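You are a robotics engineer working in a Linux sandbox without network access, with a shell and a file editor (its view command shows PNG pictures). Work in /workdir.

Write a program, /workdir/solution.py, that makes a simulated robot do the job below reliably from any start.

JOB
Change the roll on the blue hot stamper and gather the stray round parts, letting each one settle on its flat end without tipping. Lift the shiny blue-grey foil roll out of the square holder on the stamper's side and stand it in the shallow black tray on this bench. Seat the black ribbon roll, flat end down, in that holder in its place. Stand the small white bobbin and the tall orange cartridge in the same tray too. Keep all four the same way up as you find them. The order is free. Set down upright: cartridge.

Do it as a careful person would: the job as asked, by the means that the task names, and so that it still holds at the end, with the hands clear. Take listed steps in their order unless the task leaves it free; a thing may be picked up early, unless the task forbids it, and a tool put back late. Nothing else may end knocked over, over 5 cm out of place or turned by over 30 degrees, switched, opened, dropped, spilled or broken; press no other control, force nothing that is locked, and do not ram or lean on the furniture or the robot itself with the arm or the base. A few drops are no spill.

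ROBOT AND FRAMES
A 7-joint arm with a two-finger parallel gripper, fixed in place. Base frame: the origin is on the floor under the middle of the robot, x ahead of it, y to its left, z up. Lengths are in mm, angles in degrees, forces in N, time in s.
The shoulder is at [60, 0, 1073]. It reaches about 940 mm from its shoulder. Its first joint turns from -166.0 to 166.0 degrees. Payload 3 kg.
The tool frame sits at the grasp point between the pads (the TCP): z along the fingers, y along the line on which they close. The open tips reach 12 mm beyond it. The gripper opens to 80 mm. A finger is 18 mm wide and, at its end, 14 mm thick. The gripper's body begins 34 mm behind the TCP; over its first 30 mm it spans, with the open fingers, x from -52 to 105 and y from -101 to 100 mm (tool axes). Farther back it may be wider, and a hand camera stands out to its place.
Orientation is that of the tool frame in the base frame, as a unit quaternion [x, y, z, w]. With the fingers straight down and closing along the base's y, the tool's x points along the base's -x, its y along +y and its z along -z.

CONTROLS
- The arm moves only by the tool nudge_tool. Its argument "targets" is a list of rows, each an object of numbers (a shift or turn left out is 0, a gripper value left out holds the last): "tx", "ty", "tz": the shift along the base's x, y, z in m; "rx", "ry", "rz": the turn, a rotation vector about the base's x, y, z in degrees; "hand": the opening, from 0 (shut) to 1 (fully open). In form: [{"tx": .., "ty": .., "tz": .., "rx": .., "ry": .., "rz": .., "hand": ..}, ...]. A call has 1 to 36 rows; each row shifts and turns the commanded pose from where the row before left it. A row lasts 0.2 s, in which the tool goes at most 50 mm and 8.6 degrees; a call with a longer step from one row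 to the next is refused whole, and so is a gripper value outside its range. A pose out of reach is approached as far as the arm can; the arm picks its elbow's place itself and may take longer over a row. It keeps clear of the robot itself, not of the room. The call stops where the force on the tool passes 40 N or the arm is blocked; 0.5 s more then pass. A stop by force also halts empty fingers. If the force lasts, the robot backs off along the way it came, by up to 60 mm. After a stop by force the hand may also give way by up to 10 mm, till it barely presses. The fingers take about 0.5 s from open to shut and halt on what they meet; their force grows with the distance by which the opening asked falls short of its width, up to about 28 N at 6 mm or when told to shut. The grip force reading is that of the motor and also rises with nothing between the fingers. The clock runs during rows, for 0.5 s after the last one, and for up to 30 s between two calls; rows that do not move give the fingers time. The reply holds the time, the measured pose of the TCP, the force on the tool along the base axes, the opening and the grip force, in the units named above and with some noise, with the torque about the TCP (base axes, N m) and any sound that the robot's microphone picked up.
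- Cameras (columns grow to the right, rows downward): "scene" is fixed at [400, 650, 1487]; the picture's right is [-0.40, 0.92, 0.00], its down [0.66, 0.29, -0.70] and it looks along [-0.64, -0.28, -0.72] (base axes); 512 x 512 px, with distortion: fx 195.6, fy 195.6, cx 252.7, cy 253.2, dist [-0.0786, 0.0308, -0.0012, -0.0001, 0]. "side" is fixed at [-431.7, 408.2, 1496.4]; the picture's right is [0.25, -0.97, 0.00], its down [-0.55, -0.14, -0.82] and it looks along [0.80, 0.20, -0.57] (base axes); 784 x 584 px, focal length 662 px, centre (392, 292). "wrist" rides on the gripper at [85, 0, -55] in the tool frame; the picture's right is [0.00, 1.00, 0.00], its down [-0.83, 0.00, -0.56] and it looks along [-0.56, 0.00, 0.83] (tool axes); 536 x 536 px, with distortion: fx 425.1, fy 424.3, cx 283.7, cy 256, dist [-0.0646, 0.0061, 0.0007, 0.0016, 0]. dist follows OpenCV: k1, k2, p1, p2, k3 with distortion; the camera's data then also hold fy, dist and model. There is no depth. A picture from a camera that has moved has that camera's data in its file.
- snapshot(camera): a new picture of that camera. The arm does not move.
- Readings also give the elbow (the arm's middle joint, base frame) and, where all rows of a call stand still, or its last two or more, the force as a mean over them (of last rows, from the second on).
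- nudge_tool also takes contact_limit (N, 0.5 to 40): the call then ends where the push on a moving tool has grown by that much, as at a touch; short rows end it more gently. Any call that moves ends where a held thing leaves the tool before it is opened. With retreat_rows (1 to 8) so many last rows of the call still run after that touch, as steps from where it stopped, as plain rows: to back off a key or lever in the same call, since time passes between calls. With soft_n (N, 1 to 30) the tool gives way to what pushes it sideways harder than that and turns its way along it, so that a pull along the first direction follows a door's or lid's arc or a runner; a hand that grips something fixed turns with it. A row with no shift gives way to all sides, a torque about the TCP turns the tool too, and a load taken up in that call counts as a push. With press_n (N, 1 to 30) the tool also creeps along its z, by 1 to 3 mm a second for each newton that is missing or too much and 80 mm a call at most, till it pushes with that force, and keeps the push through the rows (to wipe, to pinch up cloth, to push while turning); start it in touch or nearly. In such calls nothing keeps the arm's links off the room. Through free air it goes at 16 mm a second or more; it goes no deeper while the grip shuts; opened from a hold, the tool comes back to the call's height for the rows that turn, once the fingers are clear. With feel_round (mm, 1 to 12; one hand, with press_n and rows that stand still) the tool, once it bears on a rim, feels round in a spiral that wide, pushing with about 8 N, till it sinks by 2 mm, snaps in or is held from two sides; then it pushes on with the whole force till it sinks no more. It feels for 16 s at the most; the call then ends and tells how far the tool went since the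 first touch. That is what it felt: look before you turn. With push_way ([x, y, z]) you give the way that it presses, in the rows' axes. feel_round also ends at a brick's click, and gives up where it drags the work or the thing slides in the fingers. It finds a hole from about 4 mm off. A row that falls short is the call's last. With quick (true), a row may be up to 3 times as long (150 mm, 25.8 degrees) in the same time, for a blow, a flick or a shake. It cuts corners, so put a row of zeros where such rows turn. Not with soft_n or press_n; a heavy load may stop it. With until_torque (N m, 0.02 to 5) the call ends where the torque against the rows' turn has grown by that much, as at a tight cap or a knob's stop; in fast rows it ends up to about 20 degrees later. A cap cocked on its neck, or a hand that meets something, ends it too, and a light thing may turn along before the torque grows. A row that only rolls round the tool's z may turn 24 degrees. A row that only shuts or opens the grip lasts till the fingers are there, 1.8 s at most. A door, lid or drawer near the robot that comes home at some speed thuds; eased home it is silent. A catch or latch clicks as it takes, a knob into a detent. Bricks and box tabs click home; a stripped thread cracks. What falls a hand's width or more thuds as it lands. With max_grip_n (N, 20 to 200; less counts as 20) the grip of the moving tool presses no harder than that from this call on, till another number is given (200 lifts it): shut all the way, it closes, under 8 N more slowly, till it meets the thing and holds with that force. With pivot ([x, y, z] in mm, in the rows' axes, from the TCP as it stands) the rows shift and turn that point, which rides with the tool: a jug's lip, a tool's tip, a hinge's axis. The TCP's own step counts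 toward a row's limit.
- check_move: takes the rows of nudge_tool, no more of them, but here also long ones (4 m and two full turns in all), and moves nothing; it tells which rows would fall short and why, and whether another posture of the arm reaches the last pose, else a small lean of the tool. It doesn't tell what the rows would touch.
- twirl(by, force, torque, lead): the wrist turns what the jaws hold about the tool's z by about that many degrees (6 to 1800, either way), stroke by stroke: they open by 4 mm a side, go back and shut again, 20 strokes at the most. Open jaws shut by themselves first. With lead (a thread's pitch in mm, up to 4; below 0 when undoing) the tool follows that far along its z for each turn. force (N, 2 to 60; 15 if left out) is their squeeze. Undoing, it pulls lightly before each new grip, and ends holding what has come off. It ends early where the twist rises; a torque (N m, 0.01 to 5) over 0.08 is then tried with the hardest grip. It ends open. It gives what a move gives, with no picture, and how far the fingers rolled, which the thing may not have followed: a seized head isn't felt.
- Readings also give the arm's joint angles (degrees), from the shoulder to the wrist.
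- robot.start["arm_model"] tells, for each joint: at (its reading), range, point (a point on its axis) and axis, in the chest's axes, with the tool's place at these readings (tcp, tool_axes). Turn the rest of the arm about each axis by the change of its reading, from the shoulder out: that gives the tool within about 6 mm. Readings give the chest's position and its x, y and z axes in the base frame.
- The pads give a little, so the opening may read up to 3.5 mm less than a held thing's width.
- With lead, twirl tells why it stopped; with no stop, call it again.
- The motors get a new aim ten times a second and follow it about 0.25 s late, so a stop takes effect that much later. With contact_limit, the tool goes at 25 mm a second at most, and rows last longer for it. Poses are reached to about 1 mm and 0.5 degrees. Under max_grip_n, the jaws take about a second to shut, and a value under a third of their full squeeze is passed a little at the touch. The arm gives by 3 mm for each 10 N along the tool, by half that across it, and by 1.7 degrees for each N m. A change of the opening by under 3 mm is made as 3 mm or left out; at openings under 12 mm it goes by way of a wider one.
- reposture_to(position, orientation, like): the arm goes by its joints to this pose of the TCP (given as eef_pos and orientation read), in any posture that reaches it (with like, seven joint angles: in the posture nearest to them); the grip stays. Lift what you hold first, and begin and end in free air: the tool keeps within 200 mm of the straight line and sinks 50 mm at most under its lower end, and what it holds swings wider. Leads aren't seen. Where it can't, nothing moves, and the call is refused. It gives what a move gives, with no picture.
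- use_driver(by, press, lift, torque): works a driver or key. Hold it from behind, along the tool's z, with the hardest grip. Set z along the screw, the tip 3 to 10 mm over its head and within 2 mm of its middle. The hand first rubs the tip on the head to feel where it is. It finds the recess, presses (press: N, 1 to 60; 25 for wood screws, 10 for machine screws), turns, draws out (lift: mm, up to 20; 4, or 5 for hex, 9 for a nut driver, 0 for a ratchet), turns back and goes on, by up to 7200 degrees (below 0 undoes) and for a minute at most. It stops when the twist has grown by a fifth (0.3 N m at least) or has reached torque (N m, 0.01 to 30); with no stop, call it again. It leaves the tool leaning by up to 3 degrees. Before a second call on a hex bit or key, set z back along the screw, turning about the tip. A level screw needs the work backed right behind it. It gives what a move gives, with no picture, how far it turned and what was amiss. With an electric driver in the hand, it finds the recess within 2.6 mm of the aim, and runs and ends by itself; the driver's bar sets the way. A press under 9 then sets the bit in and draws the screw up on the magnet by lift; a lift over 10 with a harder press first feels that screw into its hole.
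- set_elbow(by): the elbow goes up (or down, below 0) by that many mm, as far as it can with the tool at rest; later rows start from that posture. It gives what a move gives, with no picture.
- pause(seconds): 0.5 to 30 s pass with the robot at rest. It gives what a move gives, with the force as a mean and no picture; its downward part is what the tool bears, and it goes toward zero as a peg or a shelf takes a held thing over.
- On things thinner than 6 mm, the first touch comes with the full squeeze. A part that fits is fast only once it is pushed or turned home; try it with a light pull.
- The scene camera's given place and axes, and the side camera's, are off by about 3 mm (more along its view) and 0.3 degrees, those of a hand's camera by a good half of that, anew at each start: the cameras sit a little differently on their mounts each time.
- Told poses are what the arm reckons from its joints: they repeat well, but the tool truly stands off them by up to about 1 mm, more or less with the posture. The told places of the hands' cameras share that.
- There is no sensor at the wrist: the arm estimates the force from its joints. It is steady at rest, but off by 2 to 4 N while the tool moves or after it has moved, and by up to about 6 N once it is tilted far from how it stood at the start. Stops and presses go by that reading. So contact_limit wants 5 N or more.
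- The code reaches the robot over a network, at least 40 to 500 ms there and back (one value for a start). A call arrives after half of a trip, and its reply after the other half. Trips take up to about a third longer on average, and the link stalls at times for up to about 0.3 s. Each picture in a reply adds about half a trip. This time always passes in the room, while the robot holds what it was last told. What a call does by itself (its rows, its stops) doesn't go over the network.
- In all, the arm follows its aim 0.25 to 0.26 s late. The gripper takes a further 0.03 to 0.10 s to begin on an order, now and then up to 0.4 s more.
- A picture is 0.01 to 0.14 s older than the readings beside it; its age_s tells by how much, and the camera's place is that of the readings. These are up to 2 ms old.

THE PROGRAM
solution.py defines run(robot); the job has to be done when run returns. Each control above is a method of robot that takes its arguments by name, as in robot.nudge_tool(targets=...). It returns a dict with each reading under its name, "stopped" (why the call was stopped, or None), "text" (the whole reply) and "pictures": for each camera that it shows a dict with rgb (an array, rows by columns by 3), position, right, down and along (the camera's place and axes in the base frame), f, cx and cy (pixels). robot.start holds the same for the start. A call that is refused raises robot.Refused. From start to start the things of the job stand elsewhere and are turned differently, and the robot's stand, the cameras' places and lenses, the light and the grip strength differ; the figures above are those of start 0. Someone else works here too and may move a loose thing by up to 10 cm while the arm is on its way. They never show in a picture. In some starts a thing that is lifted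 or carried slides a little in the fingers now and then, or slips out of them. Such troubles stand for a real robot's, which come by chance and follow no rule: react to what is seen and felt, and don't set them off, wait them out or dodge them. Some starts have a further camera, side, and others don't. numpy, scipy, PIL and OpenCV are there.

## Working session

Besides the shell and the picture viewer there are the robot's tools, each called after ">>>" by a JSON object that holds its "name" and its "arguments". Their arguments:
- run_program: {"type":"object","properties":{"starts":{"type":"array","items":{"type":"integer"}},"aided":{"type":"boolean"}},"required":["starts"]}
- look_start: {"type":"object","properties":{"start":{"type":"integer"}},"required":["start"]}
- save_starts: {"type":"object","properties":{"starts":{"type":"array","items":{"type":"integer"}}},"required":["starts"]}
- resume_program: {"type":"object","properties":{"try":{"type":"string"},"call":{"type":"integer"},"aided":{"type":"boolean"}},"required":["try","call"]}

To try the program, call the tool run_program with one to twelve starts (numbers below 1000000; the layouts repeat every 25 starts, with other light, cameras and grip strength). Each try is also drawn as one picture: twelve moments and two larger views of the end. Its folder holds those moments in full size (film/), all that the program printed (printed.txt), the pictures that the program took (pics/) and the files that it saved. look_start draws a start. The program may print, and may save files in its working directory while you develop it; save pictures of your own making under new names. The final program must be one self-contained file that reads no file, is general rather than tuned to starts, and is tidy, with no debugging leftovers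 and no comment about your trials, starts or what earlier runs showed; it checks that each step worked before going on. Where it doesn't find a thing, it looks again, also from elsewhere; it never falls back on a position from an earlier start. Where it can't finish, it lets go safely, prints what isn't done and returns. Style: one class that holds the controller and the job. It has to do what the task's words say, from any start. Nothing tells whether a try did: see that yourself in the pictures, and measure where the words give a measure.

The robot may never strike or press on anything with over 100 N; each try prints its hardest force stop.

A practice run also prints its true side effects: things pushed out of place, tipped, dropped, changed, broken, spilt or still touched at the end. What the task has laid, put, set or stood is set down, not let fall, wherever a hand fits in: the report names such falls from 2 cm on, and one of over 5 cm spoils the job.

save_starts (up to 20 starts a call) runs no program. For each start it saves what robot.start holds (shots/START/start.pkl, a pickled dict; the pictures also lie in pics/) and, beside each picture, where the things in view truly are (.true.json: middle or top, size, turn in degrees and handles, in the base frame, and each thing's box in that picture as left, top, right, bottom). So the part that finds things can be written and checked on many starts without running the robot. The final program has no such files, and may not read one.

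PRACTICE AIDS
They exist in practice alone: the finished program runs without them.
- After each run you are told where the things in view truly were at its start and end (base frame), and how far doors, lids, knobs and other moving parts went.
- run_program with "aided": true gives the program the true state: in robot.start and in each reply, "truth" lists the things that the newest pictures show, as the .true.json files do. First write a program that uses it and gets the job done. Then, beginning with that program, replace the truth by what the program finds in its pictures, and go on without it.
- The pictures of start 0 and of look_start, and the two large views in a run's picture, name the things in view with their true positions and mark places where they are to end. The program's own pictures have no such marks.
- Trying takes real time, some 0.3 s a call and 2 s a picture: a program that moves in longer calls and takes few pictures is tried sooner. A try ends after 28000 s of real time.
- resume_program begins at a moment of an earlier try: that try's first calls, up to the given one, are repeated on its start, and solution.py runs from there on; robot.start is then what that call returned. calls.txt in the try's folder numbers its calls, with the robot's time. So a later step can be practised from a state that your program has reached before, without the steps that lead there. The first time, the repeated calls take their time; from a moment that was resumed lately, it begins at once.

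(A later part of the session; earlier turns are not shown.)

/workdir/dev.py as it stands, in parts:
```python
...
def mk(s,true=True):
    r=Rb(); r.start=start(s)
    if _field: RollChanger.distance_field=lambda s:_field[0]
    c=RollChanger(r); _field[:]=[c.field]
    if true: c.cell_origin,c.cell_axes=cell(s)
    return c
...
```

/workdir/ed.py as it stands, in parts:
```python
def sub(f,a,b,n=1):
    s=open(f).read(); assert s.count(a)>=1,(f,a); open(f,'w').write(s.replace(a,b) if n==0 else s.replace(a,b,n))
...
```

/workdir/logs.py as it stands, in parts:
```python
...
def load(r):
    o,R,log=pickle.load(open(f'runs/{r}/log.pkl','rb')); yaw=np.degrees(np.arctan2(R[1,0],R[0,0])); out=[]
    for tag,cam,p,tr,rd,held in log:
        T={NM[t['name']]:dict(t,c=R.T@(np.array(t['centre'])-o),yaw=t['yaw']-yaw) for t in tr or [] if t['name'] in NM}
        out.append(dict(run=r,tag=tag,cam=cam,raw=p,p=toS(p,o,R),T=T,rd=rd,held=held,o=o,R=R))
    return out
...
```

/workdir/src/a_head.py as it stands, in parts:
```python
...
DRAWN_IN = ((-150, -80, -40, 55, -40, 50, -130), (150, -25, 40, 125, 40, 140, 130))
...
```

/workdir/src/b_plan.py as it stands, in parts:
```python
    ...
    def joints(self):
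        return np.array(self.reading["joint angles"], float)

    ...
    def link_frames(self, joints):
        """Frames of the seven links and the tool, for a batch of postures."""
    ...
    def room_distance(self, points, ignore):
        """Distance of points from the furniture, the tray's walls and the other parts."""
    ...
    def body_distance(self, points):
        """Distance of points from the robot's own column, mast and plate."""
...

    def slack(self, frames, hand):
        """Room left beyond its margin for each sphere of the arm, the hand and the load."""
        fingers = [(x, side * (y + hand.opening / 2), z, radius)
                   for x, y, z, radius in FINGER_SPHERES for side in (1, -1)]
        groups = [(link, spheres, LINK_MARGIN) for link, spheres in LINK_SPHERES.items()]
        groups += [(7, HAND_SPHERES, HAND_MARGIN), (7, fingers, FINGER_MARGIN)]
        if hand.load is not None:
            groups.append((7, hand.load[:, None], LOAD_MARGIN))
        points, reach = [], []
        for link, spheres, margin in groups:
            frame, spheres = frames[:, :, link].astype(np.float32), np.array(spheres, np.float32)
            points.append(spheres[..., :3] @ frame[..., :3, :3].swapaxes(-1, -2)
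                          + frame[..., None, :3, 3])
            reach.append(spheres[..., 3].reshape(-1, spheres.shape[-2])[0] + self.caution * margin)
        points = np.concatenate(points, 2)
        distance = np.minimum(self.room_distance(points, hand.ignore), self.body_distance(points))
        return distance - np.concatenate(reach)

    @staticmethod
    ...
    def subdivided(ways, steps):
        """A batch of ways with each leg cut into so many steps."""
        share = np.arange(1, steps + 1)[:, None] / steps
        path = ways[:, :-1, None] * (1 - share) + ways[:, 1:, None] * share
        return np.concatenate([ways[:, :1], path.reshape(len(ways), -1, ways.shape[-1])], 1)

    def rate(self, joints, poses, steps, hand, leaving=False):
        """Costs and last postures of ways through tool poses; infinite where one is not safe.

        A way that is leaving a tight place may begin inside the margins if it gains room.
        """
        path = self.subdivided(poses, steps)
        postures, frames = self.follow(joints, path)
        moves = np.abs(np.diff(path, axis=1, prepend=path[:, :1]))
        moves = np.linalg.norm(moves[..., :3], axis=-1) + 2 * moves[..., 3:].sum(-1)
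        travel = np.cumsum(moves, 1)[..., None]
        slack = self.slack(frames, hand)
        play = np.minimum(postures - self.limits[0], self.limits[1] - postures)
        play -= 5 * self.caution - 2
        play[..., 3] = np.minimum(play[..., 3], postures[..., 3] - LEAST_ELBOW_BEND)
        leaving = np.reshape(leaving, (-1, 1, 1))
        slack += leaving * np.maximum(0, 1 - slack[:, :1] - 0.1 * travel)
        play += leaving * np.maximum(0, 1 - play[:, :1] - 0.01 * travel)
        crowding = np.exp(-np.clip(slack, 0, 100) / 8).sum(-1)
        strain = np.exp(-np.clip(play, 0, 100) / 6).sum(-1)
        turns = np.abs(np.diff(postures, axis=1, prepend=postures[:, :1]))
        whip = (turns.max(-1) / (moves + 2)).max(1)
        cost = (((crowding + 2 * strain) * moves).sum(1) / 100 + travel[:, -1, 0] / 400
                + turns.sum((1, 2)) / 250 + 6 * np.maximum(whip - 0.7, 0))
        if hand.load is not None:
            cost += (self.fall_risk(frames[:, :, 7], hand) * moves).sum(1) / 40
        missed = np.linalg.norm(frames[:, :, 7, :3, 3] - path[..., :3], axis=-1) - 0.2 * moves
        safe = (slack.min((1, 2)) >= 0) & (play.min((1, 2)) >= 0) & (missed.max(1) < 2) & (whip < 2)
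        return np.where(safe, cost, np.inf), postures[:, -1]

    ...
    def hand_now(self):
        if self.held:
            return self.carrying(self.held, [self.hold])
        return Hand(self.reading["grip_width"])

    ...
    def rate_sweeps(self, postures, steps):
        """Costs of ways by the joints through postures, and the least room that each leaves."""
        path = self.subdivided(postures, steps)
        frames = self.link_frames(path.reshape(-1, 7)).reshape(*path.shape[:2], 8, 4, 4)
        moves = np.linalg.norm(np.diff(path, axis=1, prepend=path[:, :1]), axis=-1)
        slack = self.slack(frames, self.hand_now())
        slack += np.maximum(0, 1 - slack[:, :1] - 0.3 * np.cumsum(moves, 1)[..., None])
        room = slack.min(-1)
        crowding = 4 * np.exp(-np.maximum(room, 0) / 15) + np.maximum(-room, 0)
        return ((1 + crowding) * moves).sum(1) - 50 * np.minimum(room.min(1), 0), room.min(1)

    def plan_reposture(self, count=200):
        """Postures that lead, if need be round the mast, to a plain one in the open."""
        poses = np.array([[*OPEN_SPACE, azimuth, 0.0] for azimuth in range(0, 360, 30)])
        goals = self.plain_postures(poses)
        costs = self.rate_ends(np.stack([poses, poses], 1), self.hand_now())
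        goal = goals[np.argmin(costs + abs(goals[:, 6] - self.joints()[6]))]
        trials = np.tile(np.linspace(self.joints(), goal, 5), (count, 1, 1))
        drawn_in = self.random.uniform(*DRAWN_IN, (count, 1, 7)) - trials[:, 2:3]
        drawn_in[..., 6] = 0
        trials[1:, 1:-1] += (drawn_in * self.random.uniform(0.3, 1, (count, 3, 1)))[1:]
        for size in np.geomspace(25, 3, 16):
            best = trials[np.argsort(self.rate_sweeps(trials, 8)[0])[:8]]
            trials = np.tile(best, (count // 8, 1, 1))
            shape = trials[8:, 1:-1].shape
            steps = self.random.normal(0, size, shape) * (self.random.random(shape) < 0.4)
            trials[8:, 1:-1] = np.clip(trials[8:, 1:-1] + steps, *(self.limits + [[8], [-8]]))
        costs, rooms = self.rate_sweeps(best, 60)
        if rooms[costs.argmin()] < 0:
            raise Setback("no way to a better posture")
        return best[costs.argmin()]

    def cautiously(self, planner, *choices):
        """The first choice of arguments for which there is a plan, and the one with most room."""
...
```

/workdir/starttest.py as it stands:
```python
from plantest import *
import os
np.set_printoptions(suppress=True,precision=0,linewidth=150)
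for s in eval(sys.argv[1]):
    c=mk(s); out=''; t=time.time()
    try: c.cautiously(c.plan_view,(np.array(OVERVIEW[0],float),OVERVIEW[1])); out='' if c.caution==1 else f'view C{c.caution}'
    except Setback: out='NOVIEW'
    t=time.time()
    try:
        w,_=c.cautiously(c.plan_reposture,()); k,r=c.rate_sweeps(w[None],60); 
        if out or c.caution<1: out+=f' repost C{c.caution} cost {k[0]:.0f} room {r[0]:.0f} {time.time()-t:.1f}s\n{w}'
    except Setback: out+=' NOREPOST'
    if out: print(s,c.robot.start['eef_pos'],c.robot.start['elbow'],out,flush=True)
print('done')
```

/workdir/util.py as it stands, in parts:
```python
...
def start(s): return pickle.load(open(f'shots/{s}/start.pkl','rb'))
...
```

View /tmp/m.png

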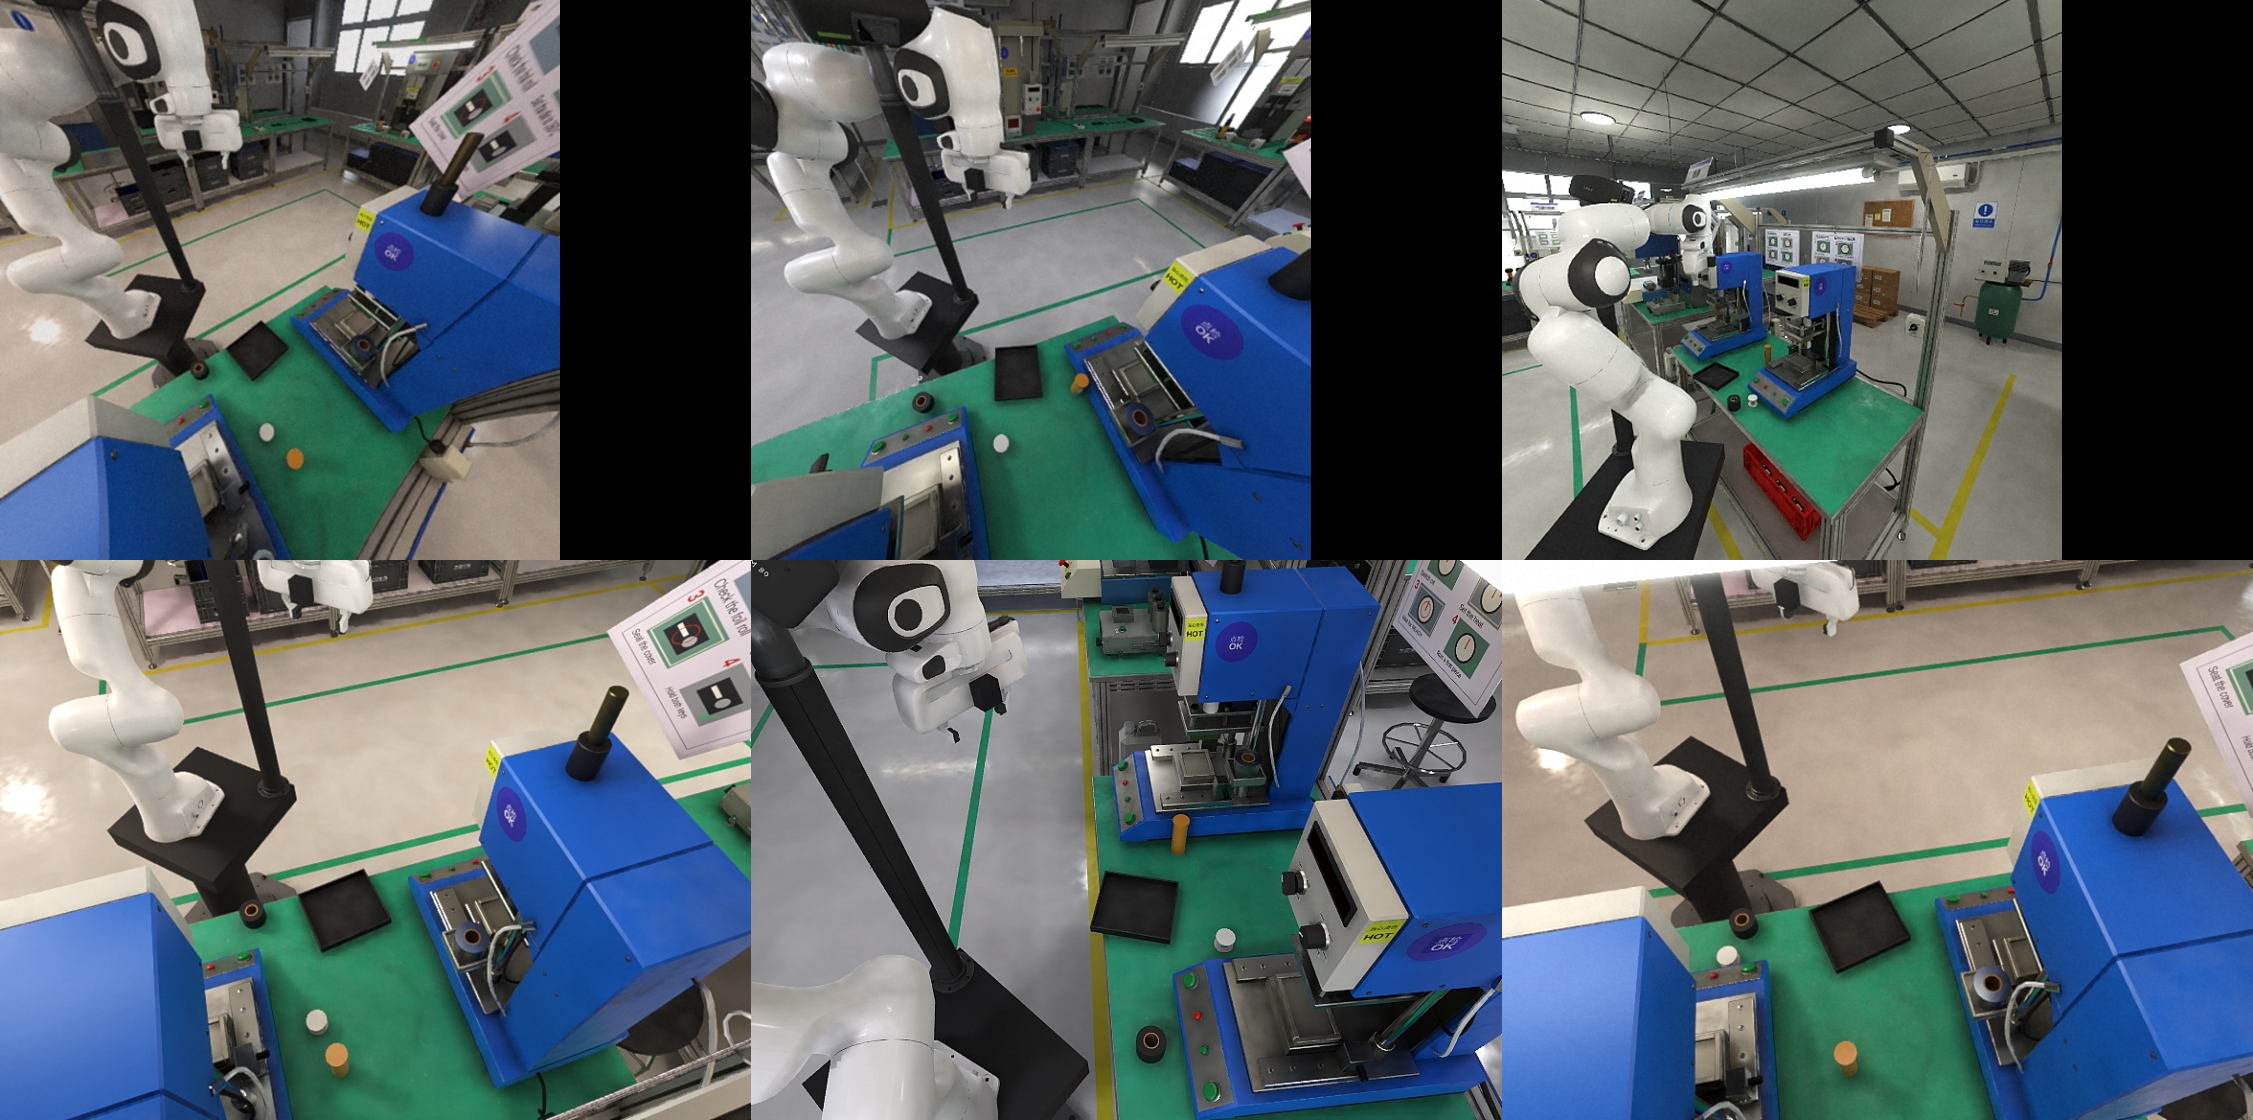

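```bash
cd /workdir; ls runs | tail -20; d=$(ls -d runs/018*start64); head -20 $d/printed.txt; head -30 $d/calls.txt | cut -c1-260; for k in 019 020 021 022; do for d in runs/${k}_*; do echo "== $d"; head -c 2500 $d/printed.txt; done; done
```

```text
017_start48
017_start49
017_start50
017_start51
017_start52
017_start53
017_start54
017_start55
018_start56
018_start57
018_start58
018_start59
018_start60
018_start61
018_start62
018_start63
018_start64
018_start65
020_start64
023_start64
Setback on the way to a look: the arm fell short.
Setback on the way to a look: the arm fell short.
Setback on the way to a look: the arm fell short.
Setback on the way to a look: the arm fell short.
Setback on the way to a look: the arm fell short.
Setback on the way to a look: the arm fell short.
Setback on the way to a look: a move was refused: row 1 steps farther than a row can; nothing moved.
Setback on the way to a look: the arm fell short.
Setback on the way to a look: the arm fell short.
Setback on the way to a look: the arm fell short.
Setback on the way to a look: a move was refused: row 1 steps farther than a row can; nothing moved.
Setback on the way to a look: the arm fell short.
Setback: a move was refused: row 1 steps farther than a row can; nothing moved.
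Setback on the way to a look: the arm fell short.
Setback on the way to a look: the arm fell short.
Setback on the way to a look: the arm fell short.
Setback on the way to a look: the arm fell short.
Setback on the way to a look: a move was refused: row 1 steps farther than a row can; nothing moved.
Setback on the way to a look: the arm fell short.
Setback on the way to a look: the arm fell short.
1 6.8 s nudge_tool
2 8.3 s nudge_tool
3 11.4 s nudge_tool
4 12.9 s nudge_tool
5 14.4 s nudge_tool
6 15.9 s nudge_tool
7 18.1 s nudge_tool
8 19.9 s nudge_tool
9 21.4 s nudge_tool
10 22.9 s nudge_tool
11 24.5 s nudge_tool
12 26.3 s nudge_tool
13 27.4 s set_elbow
14 31.0 s nudge_tool
15 32.4 s nudge_tool
16 34.2 s nudge_tool
17 35.6 s nudge_tool
18 37.1 s nudge_tool
19 38.7 s nudge_tool
20 40.6 s nudge_tool
21 42.5 s nudge_tool
22 44.0 s nudge_tool
23 45.5 s nudge_tool
24 47.1 s nudge_tool
25 49.0 s nudge_tool
26 50.1 s set_elbow
27 53.7 s nudge_tool
28 54.9 s nudge_tool
29 56.4 s nudge_tool
30 57.8 s nudge_tool
== runs/019_*
== runs/020_start64
time_s: 6.8
eef_pos: [-131.1, 511.2, 1189.3]
orientation: [0.049, 0.995, 0.005, -0.084]
force: [0.0, 1.0, 0.4]
ft_torque: [-0.37, -0.16, 0.11]
grip_width: 80.0
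grasp_force: 0.0
joint angles: [-5.9, -74.2, 58.5, 102.3, 75.6, 119.0, 71.9]
elbow: [-223.2, 100.0, 1200.8]
out of reach, approached as far as the arm can: row 13 (row 13: the arm would meet the robot's body; short by 20.0 mm and 1.0 degrees)
joints allow a turn about the tool's z of: [0.0, 0.0]
chest position: [0.0, -0.1, 1073.0]
chest axes: [[1.0, -0.0001, 0.0], [0.0001, 1.0, 0.0], [0.0, 0.0, 1.0]]
{'tz': 0.02} would fall short: row 1, 2, 3 (row 1: the arm would meet the robot's body; short by 19.0 mm and 0.0 degrees; no clear posture reaches the last pose from here; it does with the tool turned by [-15.0, 1.0, 3.0] degrees about the base axes)
{'tx': 0.02} would fall short: row 1, 2, 3 (row 1: the arm would meet the robot's body; short by 19.0 mm and 0.0 degrees; another posture of the arm reaches the last pose)
{'ty': 0.02} would fall short: row 1, 2, 3 (row 1: the arm would meet the robot's body; short by 19.0 mm and 0.0 degrees; another posture of the arm reaches the last pose)
{'tx': -0.02} every row is in reach
{'ty': -0.02} every row is in reach
== runs/021_*
== runs/022_*head: cannot open 'runs/019_*/printed.txt' for reading: No such file or directory
head: cannot open 'runs/021_*/printed.txt' for reading: No such file or directory
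head: cannot open 'runs/022_*/printed.txt' for reading: No such file or directory
```

```bash
cd /workdir; cat build.sh; cat src/devtail.py; cat src/tail.py; cat > solution.py <<'E'
def run(robot):
    print(robot.start['joint angles'])
    for k in ('tx','ty','tz'):
        for v in (0.005,-0.005):
            r=robot.check_move(targets=[{k:v}]*12)
            print(k,v,r['text'][:230])
E
python3 - <<'E'
import cv2
a=cv2.imread('/workdir/shots/1060/pics/000_scene.png')[:200,:260]; b=cv2.imread('/workdir/shots/1087/pics/000_scene.png')[:200,:260]; c=cv2.imread('/workdir/shots/1087/pics/000_side.png')[:200,:260]
import numpy as np
cv2.imwrite('/tmp/m.png',cv2.resize(np.hstack([a,b,c]),None,fx=2.6,fy=2.6,interpolation=cv2.INTER_CUBIC))
E
```

```text
#!/bin/bash
cd /workdir; cat src/[a-z]_*.py src/${1}tail.py > solution.py && python3 -c "import solution" && python3 -m pyflakes solution.py 2>/dev/null; wc -l solution.py


class Dev(RollChanger):
    NM={'foil roll':'foil roll','ribbon roll':'ribbon roll','bobbin':'bobbin','glue cartridge':'cartridge','tray':'tray'}
    def say(self,tag):
        r=self.reading
        print(f"{r['time_s']:.1f} {tag} {self.pose().round(1)} F{r['force']} w{r['grip_width']} {(r.get('stopped') or '')[:90]}")
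    def snapshot(self,camera='wrist'):
        import inspect
        tag=[f.function for f in inspect.stack() if f.function in('close_in','fetch','roll','let_down','deliver','survey','find_cell')][0]
        r=self.robot.snapshot(camera=camera); self.truth=r.get('truth') or []
        self.log.append((f'{tag} {len(self.log)}',camera,r['pictures'][camera],r.get('truth'),{k:v for k,v in self.reading.items() if k not in('truth','pictures','text')},self.held))
        self.states.append(dict(parts=dict(self.parts),tray=self.tray,unsure=set(self.unsure),missing=set(self.missing),fallen=set(self.fallen),grip=self.grip,hold=self.hold,held=self.held,cell_origin=self.cell_origin,cell_axes=self.cell_axes,camera_shift=self.camera_shift,camera_turn=self.camera_turn,holder=self.holder))
        self.say(f'pic{len(self.log)-1} {tag}')
        return self.make_view(r['pictures'][camera],camera)
    def take_in(self,view,wanted=None):
        hold=self.hold; out=super().take_in(view,wanted); s=''
        for t in self.truth:
            n=self.NM.get(t['name'])
            if n:
                c=self.to_cell(t['centre']); last=self.last.get(n); self.last[n]=c
                if last is not None and n!=self.held and np.linalg.norm(c-last)>6 and n!=self.lastheld: print('   TRUTH MOVED',n,last.round(),c.round(),t.get('tilt'))
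                if n=='tray': e=None if self.tray is None else np.linalg.norm(self.tray[:2]-c[:2])
                else: e=np.linalg.norm(self.parts[n][0]-c) if n in self.parts else None
                s+=f" {n[:3]}={'?' if e is None else '%.1f'%e}"+(f"/t{t['tilt']}" if t.get('tilt',0)>1 else '')
        if not self.held or self.lastheld!=self.held: self.lastheld=self.held
        print('   ',out,'unsure',[n[:3]+'!'*(n in self.missing) for n in sorted(self.unsure)],s, ('HOLD CHANGED %s %s'%((self.hold[0]-hold[0]).round(1),np.degrees(np.cross(hold[1],self.hold[1])[1]).round(1))) if self.held and (np.linalg.norm(hold[0]-self.hold[0])>1.5 or hold[1]@self.hold[1]<.9995) else '')
        return out
    def cautiously(self,planner,*ch):
        out=super().cautiously(planner,*ch)
        if planner.__name__!='plan_view' or self.caution<1: print('plan',planner.__name__,out[1],self.caution)
        return out
    def travel(self,poses):
        try: super().travel(poses)
        except Setback as e:
            if 'fell short' in str(e) or 'was stopped' in str(e):
                self.say('SHORT'); print(np.round(poses,1).tolist(),self.joints(),self.reading['text'][:400])
            raise
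    def nudge(self,rows,**o):
        out=super().nudge(rows,**o)
        if out: self.say('stop')
        return out
def run(robot):
    import sys,pickle; out=sys.stdout; sys.stdout=open('dbg.txt','w',buffering=1); np.set_printoptions(suppress=True)
    c=Dev(robot); c.log=[]; c.states=[]; c.last={}; c.lastheld=None; c.truth=[]
    try: c.run()
    finally:
        h=[t for t in robot.start.get('truth',[]) if t['name']=='hot stamper foil holder']
        o,R=(np.array([*h[0]['top'][:2],0.]),turn_z(h[0]['yaw'])) if h else (c.cell_origin,c.cell_axes)
        print('cell err',c.to_cell(o),c.to_cell(o+R@[400,-200,0])-[400,-200,0],'holder',c.holder)
        pickle.dump((o,R,c.log),open('log.pkl','wb')); pickle.dump(c.states,open('states.pkl','wb'))


def run(robot):
    RollChanger(robot).run()
```

>>> {"name": "run_program", "arguments": {"starts": [1060,1087], "aided": true}}

```text
start 1060: the program ran to its end; ended at 0 s after 6 calls; force stops 0; side effects: none; picture: runs/024_start1060/film.png
truly, at the start (base frame, mm): foil roll middle [149.0, 827.0, 983.0], turned -45.0 degrees; tray middle [86.0, 536.0, 754.0], turned 52.0 degrees; ribbon roll middle [197.0, 365.0, 763.0], turned 63.0 degrees; hot stamper foil holder top [149.0, 827.0, 963.0], turned -45.0 degrees; bobbin middle [332.0, 615.0, 759.0], turned -59.0 degrees; glue cartridge middle [381.0, 694.0, 796.0], turned 31.0 degrees
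truly, at the end (base frame, mm): foil roll middle [149.0, 827.0, 983.0], turned -45.0 degrees; tray middle [86.0, 536.0, 754.0], turned 52.0 degrees; ribbon roll middle [197.0, 365.0, 763.0], turned 63.0 degrees; hot stamper foil holder top [149.0, 827.0, 963.0], turned -45.0 degrees; bobbin middle [332.0, 615.0, 759.0], turned -59.0 degrees; glue cartridge middle [381.0, 694.0, 796.0], turned 31.0 degrees
[42.4, -41.5, 49.3, 106.0, 30.9, 102.1, 90.6]
tx 0.005 would fall short: row 12 (row 12: the arm would meet the robot's body; short by 5.0 mm and 0.0 degrees; no clear posture reaches the last pose from here; it does with the tool turned by [11.0, -11.0, 0.0] degrees about the base ax
tx -0.005 every row is in reach
ty 0.005 every row is in reach
ty -0.005 would fall short: row 10, 11, 12 (row 10: the arm would meet the robot's body; short by 5.0 mm and 0.0 degrees; no clear posture reaches the last pose from here; it does with the tool turned by [0.0, -15.0, 0.0] degrees about the 
tz 0.005 would fall short: row 5, 6, 7, 8, 9, 10, 11, 12 (row 5: the arm would meet the robot's body; short by 4.0 mm and 0.0 degrees; no clear posture reaches the last pose from here; it does with the tool turned by [0.0, -15.0, 0.0] degr
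tz -0.005 every row is in reach

start 1087: the program ran to its end; ended at 1 s after 6 calls; force stops 0; side effects: none; picture: runs/024_start1087/film.png
truly, at the start (base frame, mm): foil roll middle [78.0, 827.0, 983.0], turned -45.0 degrees; tray middle [27.0, 523.0, 754.0], turned -61.0 degrees; ribbon roll middle [236.0, 305.0, 763.0], turned -36.0 degrees; hot stamper foil holder top [78.0, 827.0, 963.0], turned -45.0 degrees; bobbin middle [224.0, 571.0, 759.0], turned 177.0 degrees; glue cartridge middle [0.0, 718.0, 796.0], turned 118.0 degrees; hot stamper heat dial middle [-100.0, 775.0, 1183.0], turned to 0.0 degrees (shut 0.0, open 240.0)
truly, at the end (base frame, mm): foil roll middle [78.0, 827.0, 983.0], turned -45.0 degrees; tray middle [27.0, 523.0, 754.0], turned -61.0 degrees; ribbon roll middle [236.0, 305.0, 763.0], turned -36.0 degrees; hot stamper foil holder top [78.0, 827.0, 963.0], turned -45.0 degrees; bobbin middle [224.0, 571.0, 759.0], turned 177.0 degrees; glue cartridge middle [0.0, 718.0, 796.0], turned 118.0 degrees; hot stamper heat dial middle [-100.0, 775.0, 1183.0], turned to 0.0 degrees (shut 0.0, open 240.0)
truly, parts that move: hot stamper heat dial turns from 0 (shut) to 240 (open) degrees: 0 at the start, 0 to 0 on the way, 0 at the end
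[51.7, -39.7, 48.8, 114.9, 28.9, 93.3, 94.8]
tx 0.005 every row is in reach
tx -0.005 every row is in reach
ty 0.005 every row is in reach
ty -0.005 would fall short: row 7, 8, 9, 10, 11, 12 (row 7: the arm would meet the robot's body; short by 4.0 mm and 0.0 degrees; no clear posture reaches the last pose from here; it does with the tool turned by [-15.0, 0.0, 0.0] degrees ab
tz 0.005 would fall short: row 4, 5, 6, 7, 8, 9, 10, 11, 12 (row 4: the arm would meet the robot's body; short by 5.0 mm and 0.0 degrees; no clear posture reaches the last pose from here; it does with the tool turned by [0.0, -30.0, 0.0] d
tz -0.005 every row is in reach
```

View /tmp/m.png

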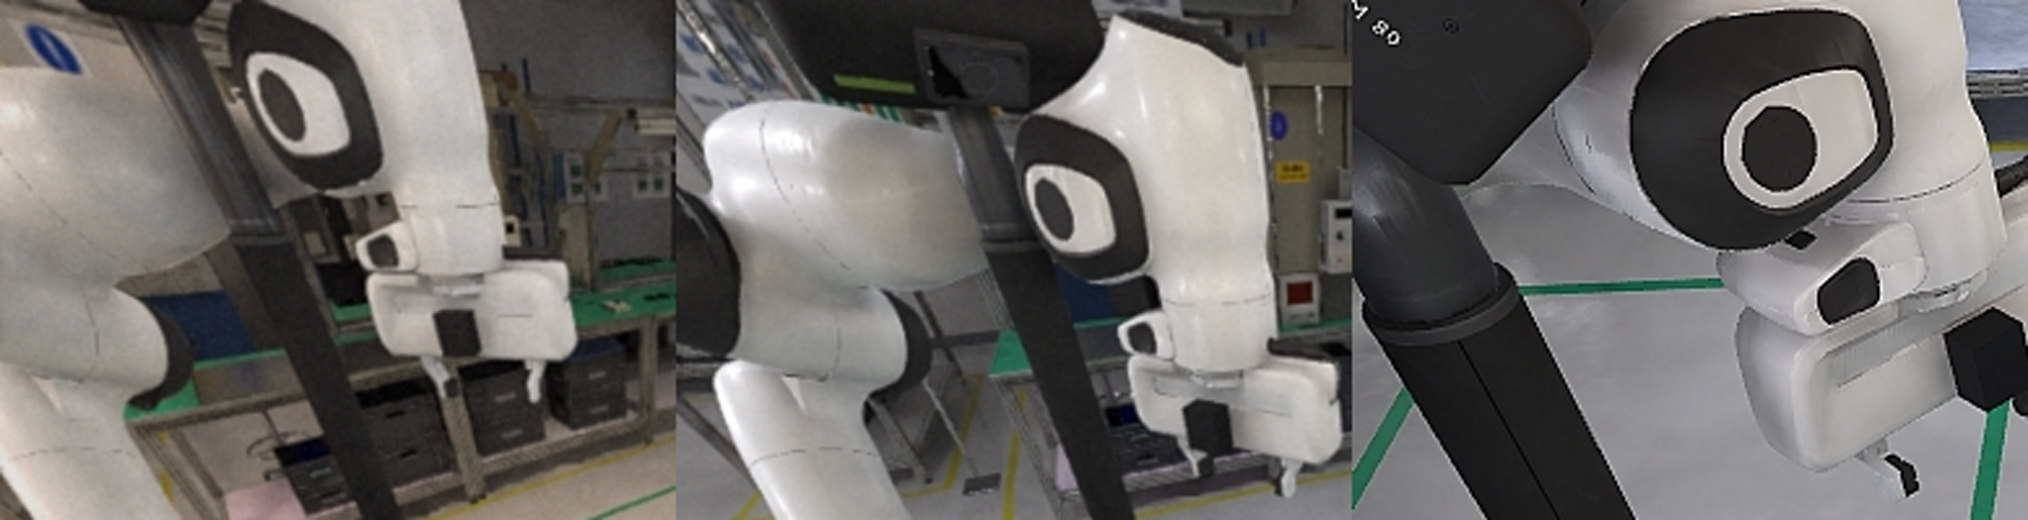

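```bash
cd /workdir; cat > /tmp/tri.py <<'E'
import json,numpy as np,cv2
def cam(s,n): return json.load(open(f'/workdir/shots/{s}/pics/000_{n}.json'))
def ray(c,uv):
    K=np.array([[c['f'],0,c['cx']],[0,c.get('fy',c['f']),c['cy']],[0,0,1]]); 
    p=cv2.undistortPointsIter(np.array([[uv]],float),K,np.array(c.get('dist',[0]*5),float),None,None,(3,100,1e-9))[0,0]
    d=np.array([c['right'],c['down'],c['along']]).T@[*p,1]; return np.array(c['position']),d/np.linalg.norm(d)
def tri(rs):
    A=sum(np.eye(3)-np.outer(d,d) for o,d in rs); b=sum((np.eye(3)-np.outer(d,d))@o for o,d in rs); p=np.linalg.solve(A,b)
    return p.round(),[round(np.linalg.norm(np.cross(p-o,d)),1) for o,d in rs]
def proj(c,P):
    K=np.array([[c['f'],0,c['cx']],[0,c.get('fy',c['f']),c['cy']],[0,0,1]]); R=np.array([c['right'],c['down'],c['along']])
    return cv2.projectPoints((np.array(P,float)-c['position'])@R.T,np.zeros(3),np.zeros(3),K,np.array(c.get('dist',[0]*5),float))[0][:,0]
if __name__=='__main__':
    a,b=cam(1087,'scene'),cam(1087,'side')
    print('collar',tri([ray(a,(120.8,93.5)),ray(b,(34,120))]))
    print('base',tri([ray(a,(195.7,272.5)),ray(b,(209.8,425.5))]))
    print('collar1060',tri([ray(a,(120.8,93.5)),ray(cam(1060,'scene'),(258/2.6,238/2.6)),ray(b,(34,120))]))
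E
python3 /tmp/tri.py; python3 - <<'E'
import glob,json,sys,numpy as np
sys.path.insert(0,'/tmp'); from tri import *
out=[]
for f in sorted(glob.glob('/workdir/shots/*/pics/000_s*.json')):
    if 'true' in f: continue
    c=json.load(open(f)); P=np.array([[-160,165,1560.],[-160,165,1400]])
    z=(P-c['position'])@c['along']
    if z.min()<50: continue
    uv=proj(c,P); W,H=(512,512) if 'scene' in f else (784,584)
    if (uv>25).all() and (uv[:,0]<W-25).all() and (uv[:,1]<H-25).all(): out.append((round(c['f']/z[0],2),f.split('/')[3],f[-10:-5],c['position'],uv[0].round()))
for o in sorted(out,reverse=True)[:30]: print(o)
E
```

```text
collar (array([-150.,  163., 1416.]), [np.float64(3.3), np.float64(3.3)])
base (array([-171.,  176.,  737.]), [np.float64(6.8), np.float64(6.8)])
collar1060 (array([-154.,  165., 1415.]), [np.float64(6.4), np.float64(5.7), np.float64(2.4)])
(np.float64(0.52), '13', 'scene', [50.0, 650.0, 1327.0], array([367., 119.]))
(np.float64(0.41), '14', 'scene', [400.0, -500.0, 1487.0], array([64., 83.]))
(np.float64(0.35), '1039', 'scene', [400.0, -500.0, 1487.0], array([ 81., 178.]))
(np.float64(0.34), '64', 'scene', [400.0, -500.0, 1487.0], array([220.,  55.]))
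(np.float64(0.33), '1139', 'scene', [400.0, -500.0, 1487.0], array([ 98., 167.]))
(np.float64(0.3), '1016', 'scene', [400.0, -650.0, 1487.0], array([125., 156.]))
(np.float64(0.27), '16', 'scene', [400.0, -650.0, 1487.0], array([191., 117.]))
```

```bash
cd /workdir; python3 - <<'E'
import sys,cv2,numpy as np
sys.path.insert(0,'/tmp'); from tri import *
ims=[]
for s,n in ((13,'scene'),(14,'scene'),(64,'scene'),(1016,'scene'),(16,'scene'),(1087,'scene'),(1060,'scene'),(1087,'side')):
    c=cam(s,n); im=cv2.imread(f'shots/{s}/pics/000_{n}.png'); im=np.clip(255*(im/255.)**0.55,0,255).astype('u1')
    P=np.array([[-160,165,z] for z in range(1300,1621,40)],float); uv=proj(c,P); m=uv[5]; h=int(np.linalg.norm(uv[5]-uv[0])*1.0)+5
    k=250/h; M=np.array([[k,0,250-k*m[0]],[0,k,250-k*m[1]]]); w=cv2.warpAffine(im,M,(500,500),flags=cv2.INTER_CUBIC)
    for p,q in zip(uv@M[:,:2].T+M[:,2],P): cv2.circle(w,tuple(int(v) for v in p),2,(0,0,255),-1); cv2.putText(w,str(int(q[2])),(int(p[0])+5,int(p[1])),0,0.35,(0,255,255))
    cv2.putText(w,f"{s} {n} {c['position']}",(5,490),0,0.5,(0,0,255)); ims.append(w)
cv2.imwrite('/tmp/m.png',np.vstack([np.hstack(ims[:4]),np.hstack(ims[4:])]))
E
```

```text
(no output)
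```

View /tmp/m.png

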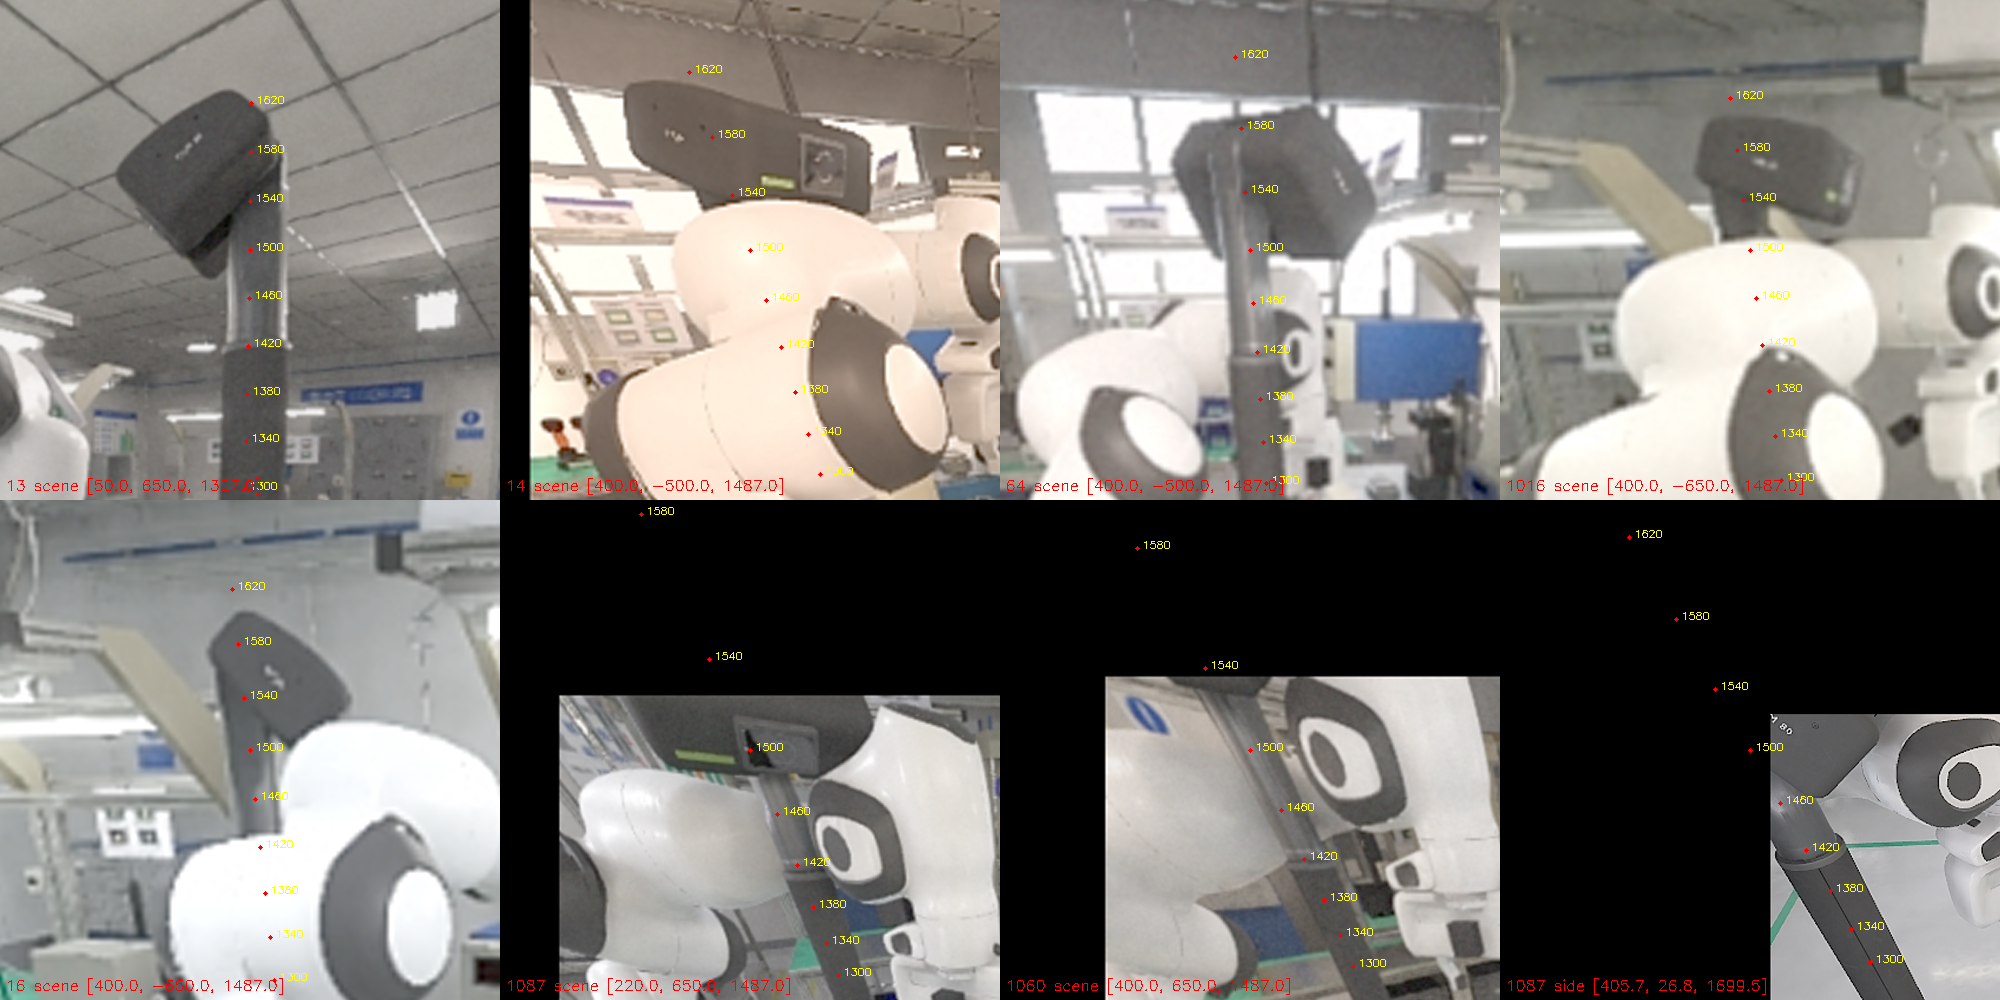

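```bash
cd /workdir; cat ed.py; python3 - <<'E'
from ed import *
sub(P,'''    def slack(self, frames, hand):
        """Room left beyond its margin for each sphere of the arm, the hand and the load."""
''','''    def slack(self, frames, hand):
        """Room left beyond its margin for each sphere of the arm, the hand and the load.

        The first entry is the room toward the things round the robot, the second toward its body.
        """
''')
sub(P,'''        distance = np.minimum(self.room_distance(points, hand.ignore), self.body_distance(points))
        return distance - np.concatenate(reach)
''','''        distances = [self.room_distance(points, hand.ignore), self.body_distance(points)]
        return np.array(distances) - np.concatenate(reach)
''')
sub(P,'''        slack = self.slack(frames, hand)
        play =''','''        slack = self.slack(frames, hand).min(0)
        play =''')
sub(P,'''        slack = self.slack(frames, self.hand_now())
        slack += np.maximum(0, 1 - slack[:, :1] - 0.3 * np.cumsum(moves, 1)[..., None])
        room = slack.min(-1)
''','''        room = self.slack(frames, self.hand_now()).min(-1)
        room = (room + np.maximum(0, 1 - room[..., :1] - np.cumsum(moves, 1))).min(0)
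''')
sub(P,'''        trials = np.tile(np.linspace(self.joints(), goal, 5), (count, 1, 1))
        drawn_in = self.random.uniform(*DRAWN_IN, (count, 1, 7)) - trials[:, 2:3]
        drawn_in[..., 6] = 0
        trials[1:, 1:-1] += (drawn_in * self.random.uniform(0.3, 1, (count, 3, 1)))[1:]
        for size in np.geomspace(25, 3, 16):
''','''        trials = np.tile(np.linspace(self.joints(), goal, 5)[[0, 0, 1, 2, 3, 4]], (count, 1, 1))
        drawn_in = self.random.uniform(*DRAWN_IN, (count, 1, 7)) - trials[:, 3:4]
        drawn_in[..., 6] = 0
        trials[1:, 2:-1] += (drawn_in * self.random.uniform(0.3, 1, (count, 3, 1)))[1:]
        trials[1:, 1, :4] += self.random.normal(0, 12, (count - 1, 4))
        for size in np.geomspace(25, 3, 24):
''')
E
grep -n "slack(" src/*.py; OMP_NUM_THREADS=1 python3 starttest.py '[64,1012,1014,1039,1060,1087,1089]'
```

```text
def sub(f,a,b,n=1):
    s=open(f).read(); assert s.count(a)>=1,(f,a); open(f,'w').write(s.replace(a,b) if n==0 else s.replace(a,b,n))
def between(f,a,b,new):
    s=open(f).read(); i=s.index(a); j=s.index(b,i) if b else len(s); open(f,'w').write(s[:i]+new+s[j:])
H,P,M,S,C,F,G,J=['src/'+x for x in('a_head.py','b_plan.py','c_move.py','d_see.py','e_cell.py','f_parts.py','g_look.py','h_job.py')]
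src/b_plan.py:131:    def slack(self, frames, hand):
src/b_plan.py:193:        slack = self.slack(frames, hand).min(0)
src/b_plan.py:545:        room = self.slack(frames, self.hand_now()).min(-1)
src/b_plan.py:589:        least = min(self.slack(frames[None], hand).min(), 0) - 0.5
src/b_plan.py:596:            room = self.slack(frames[None], hand).min()
64 [-289.5, 389.5, 1200.0] [-149.0, -57.9, 1317.0] NOVIEW repost C1.0 cost 292 room 1 2.5s
[[ 36. -45.  68. 105.  41.  94. 101.]
 [ 66. -71.  62. 108.  34. 105. 102.]
 [ 94. -89.  19. 117.  20. 128.  97.]
 [ 97. -66. -11. 142.  11. 123.  99.]
 [ 95. -15.  -8. 131.  -0.  92. 101.]
 [ 92.   7.  -0. 100.   0.  72. 107.]]
1012 [-271.7, 402.5, 1184.6] [-149.8, -55.0, 1317.0] NOVIEW repost C1.0 cost 275 room 1 2.4s
[[ 35. -45.  69. 107.  41.  92.  98.]
 [ 58. -74.  58. 104.  47.  79. 109.]
 [ 66. -91.  23. 104.  41.  76. 109.]
 [ 70. -87.  -4. 115.  33.  76. 111.]
 [ 70. -59.  -3. 155.  33.  80. 111.]
 [ 93.  -5.  -0. 116.   0.  69. 108.]]
1014 [-272.4, 401.8, 1193.1] [-147.9, -53.0, 1319.0] NOVIEW repost C1.0 cost 290 room 1 2.4s
[[ 35. -44.  68. 106.  41.  93.  99.]
 [ 68. -70.  65. 107.  36. 110. 101.]
 [ 94. -83.  20. 103.  20. 114. 101.]
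 [100. -75.  -6. 115.   3.  97. 105.]
 [ 99. -44. -14. 143.  -8.  93. 107.]
 [ 92.   7.   0. 100.   0.  72. 107.]]
1039 [60.1, 378.1, 1287.4] [-8.9, -80.9, 1381.9]  NOREPOST
1060 [-153.8, 380.3, 1287.9] [-106.7, -68.1, 1345.0] NOVIEW repost C1.0 cost 264 room 1 2.4s
[[ 42. -42.  49. 106.  31. 102.  91.]
 [ 57. -64.  63. 104.  29.  96.  85.]
 [ 77. -86.  32.  99.  13.  96.  86.]
 [ 88. -91.   0. 117.  -2.  92.  81.]
 [ 86. -44. -14. 144.  -8.  81.  92.]
 [ 85.  -5.   0. 115.   0.  69. 100.]]
1087 [-167.2, 375.1, 1238.0] [-88.0, -87.1, 1351.0] NOVIEW repost C0.6 cost 323 room 1 4.8s
[[ 52. -40.  49. 115.  29.  93.  95.]
 [ 62. -52.  73. 112.  32. 105. 102.]
 [ 88. -62.  61. 108.  26. 102.  90.]
 [ 97. -83.  -4. 100.  32.  66.  69.]
 [ 97. -58. -12. 155.   5.  75.  75.]
 [ 93.  -5.  -0. 116.   0.  69. 108.]]
1089 [-222.8, 341.2, 1242.9] [-95.0, -105.9, 1340.1] NOVIEW repost C1.0 cost 320 room 1 2.5s
[[ 54. -43.  51. 113.  32.  96. 100.]
 [ 69. -63.  73. 114.  31. 105.  99.]
 [ 98. -76.  23.  88.  20. 120.  95.]
 [ 96. -78.   1. 104.   4. 119.  90.]
 [108. -45. -20. 140.  -3. 114.  85.]
 [ 92.   7.   0. 100.   0.  72. 107.]]
done
```

```bash
cd /workdir; cat > /tmp/d.py <<'E'
import sys; sys.path.insert(0,'/workdir')
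from plantest import *
np.set_printoptions(suppress=True,precision=0,linewidth=150)
c=mk(1039)
o=c.rate_sweeps
def rs(p,steps):
    out=o(p,steps)
    if steps==60:
        b=p[out[0].argmin()]; print(b,out[1]); path=c.subdivided(b[None],6); fr=c.link_frames(path[0])[None]; s=c.slack(fr,c.hand_now()); print(s.min(-1)[:,0],s.argmin(-1)[:,0])
    return out
c.rate_sweeps=rs
try: c.cautiously(c.plan_reposture,())
except Setback as e: print(e)
E
OMP_NUM_THREADS=1 python3 /tmp/d.py
```

```text
[[ 64. -32.  18. 116.  10.  95.  80.]
 [ 81.  -9.  19. 135.  10.  93.  76.]
 [ 82.   1.  11. 123.   9.  91.  70.]
 [ 85.  13.   1. 114.   7.  83.  75.]
 [ 92.   8.   1. 103.   0.  73.  77.]
 [ 92.   7.  -0. 100.   0.  72.  77.]] [-6. -4. -6. -6. -5. -6. -6. -6.]
[[-13.  -0.  47. 101. 158. 179. 186. 186. 178. 170. 162. 155. 148. 143. 137. 131. 127. 124. 123. 122. 121. 121. 119. 116. 114. 113. 111. 109. 107.
  105. 100.]
 [-31. -13.   6.  23.  41.  40.  41.  45.  49.  54.  59.  60.  59.  59.  60.  59.  58.  59.  60.  57.  54.  52.  50.  48.  47.  48.  48.  48.  49.
   49.  50.]] [[18 18 18 18 18  7  7  7  8  8  8  8  8  7  7  7  7  7  7  7  7  7  8  8  8  8  9  9  9  9 18]
 [11 11 10 10 10  7 10  7  7  7  7  0  3  3  3  3  3  3  3  3  3  3  3  3  3  3  3  3  3  3  3]]
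[[ 64. -32.  18. 116.  10.  95.  80.]
 [ 71. -14.  22. 139.   5.  92.  69.]
 [ 69. -14.  19. 144.   4.  84.  74.]
 [ 76. -11.  21. 141.  -0.  76.  75.]
 [ 80.  -0.   1. 118.   1.  77.  71.]
 [ 92.   7.  -0. 100.   0.  72.  77.]] [-4. -4. -4. -5. -4. -4. -5. -5.]
[[ -7.   5.  51. 103. 157. 184. 190. 191. 192. 192. 193. 194. 189. 195. 195. 195. 195. 195. 196. 191. 175. 158. 143. 126.  97. 114. 112. 111. 109.
  109. 106.]
 [-25.  -6.  13.  31.  50.  50.  54.  56.  59.  62.  64.  66.  66.  66.  66.  63.  59.  54.  50.  63.  66.  66.  66.  66.  66.  66.  66.  66.  66.
   61.  55.]] [[18 18 18 18 18  7  7  7  7  7  7  7 18  7  7  7  7  7  7  8  8  8  8 20 19 19  8  9  9  9 18]
 [11 11 10 10  7  7  7  7  7  7  7  0  0  0  0 10 10 10 10  7  0  0  0  0  0  0  0  0  0  3  3]]
[[ 64. -32.  18. 116.  10.  95.  80.]
 [ 77. -13.  12. 145.   3.  95.  73.]
 [ 87. -10.   5. 134.  -6.  95.  70.]
 [ 89.  -5.  -3. 136.  -2.  87.  67.]
 [ 88.  -2.  -8. 123. -12.  83.  73.]
 [ 92.   7.  -0. 100.   0.  72.  77.]] [-7. -6. -6. -6. -6. -7. -5. -5.]
[[ -3.  14.  72. 135. 187. 187. 196. 198. 197. 193. 188. 185. 181. 178. 176. 174. 172. 166. 156. 148. 137. 127. 118. 109.  98. 109. 120. 121. 118.
  115. 110.]
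 [-21.   7.  33.  57.  70.  70.  70.  70.  70.  70.  70.  70.  70.  70.  70.  70.  70.  70.  70.  70.  70.  70.  70.  70.  70.  70.  70.  70.  70.
   65.  59.]] [[18 18 18 18  7 18 18 18  8  8  8  8  8  8  8  8  8 18 18 19 19 19 19 19 21 49 49  8  8  9 18]
 [11 11 10 10  0  0  0  0  0  0  0  0  0  0  0  0  0  0  0  0  0  0  0  0  0  0  0  0  0  3  3]]
no way to a better posture
```

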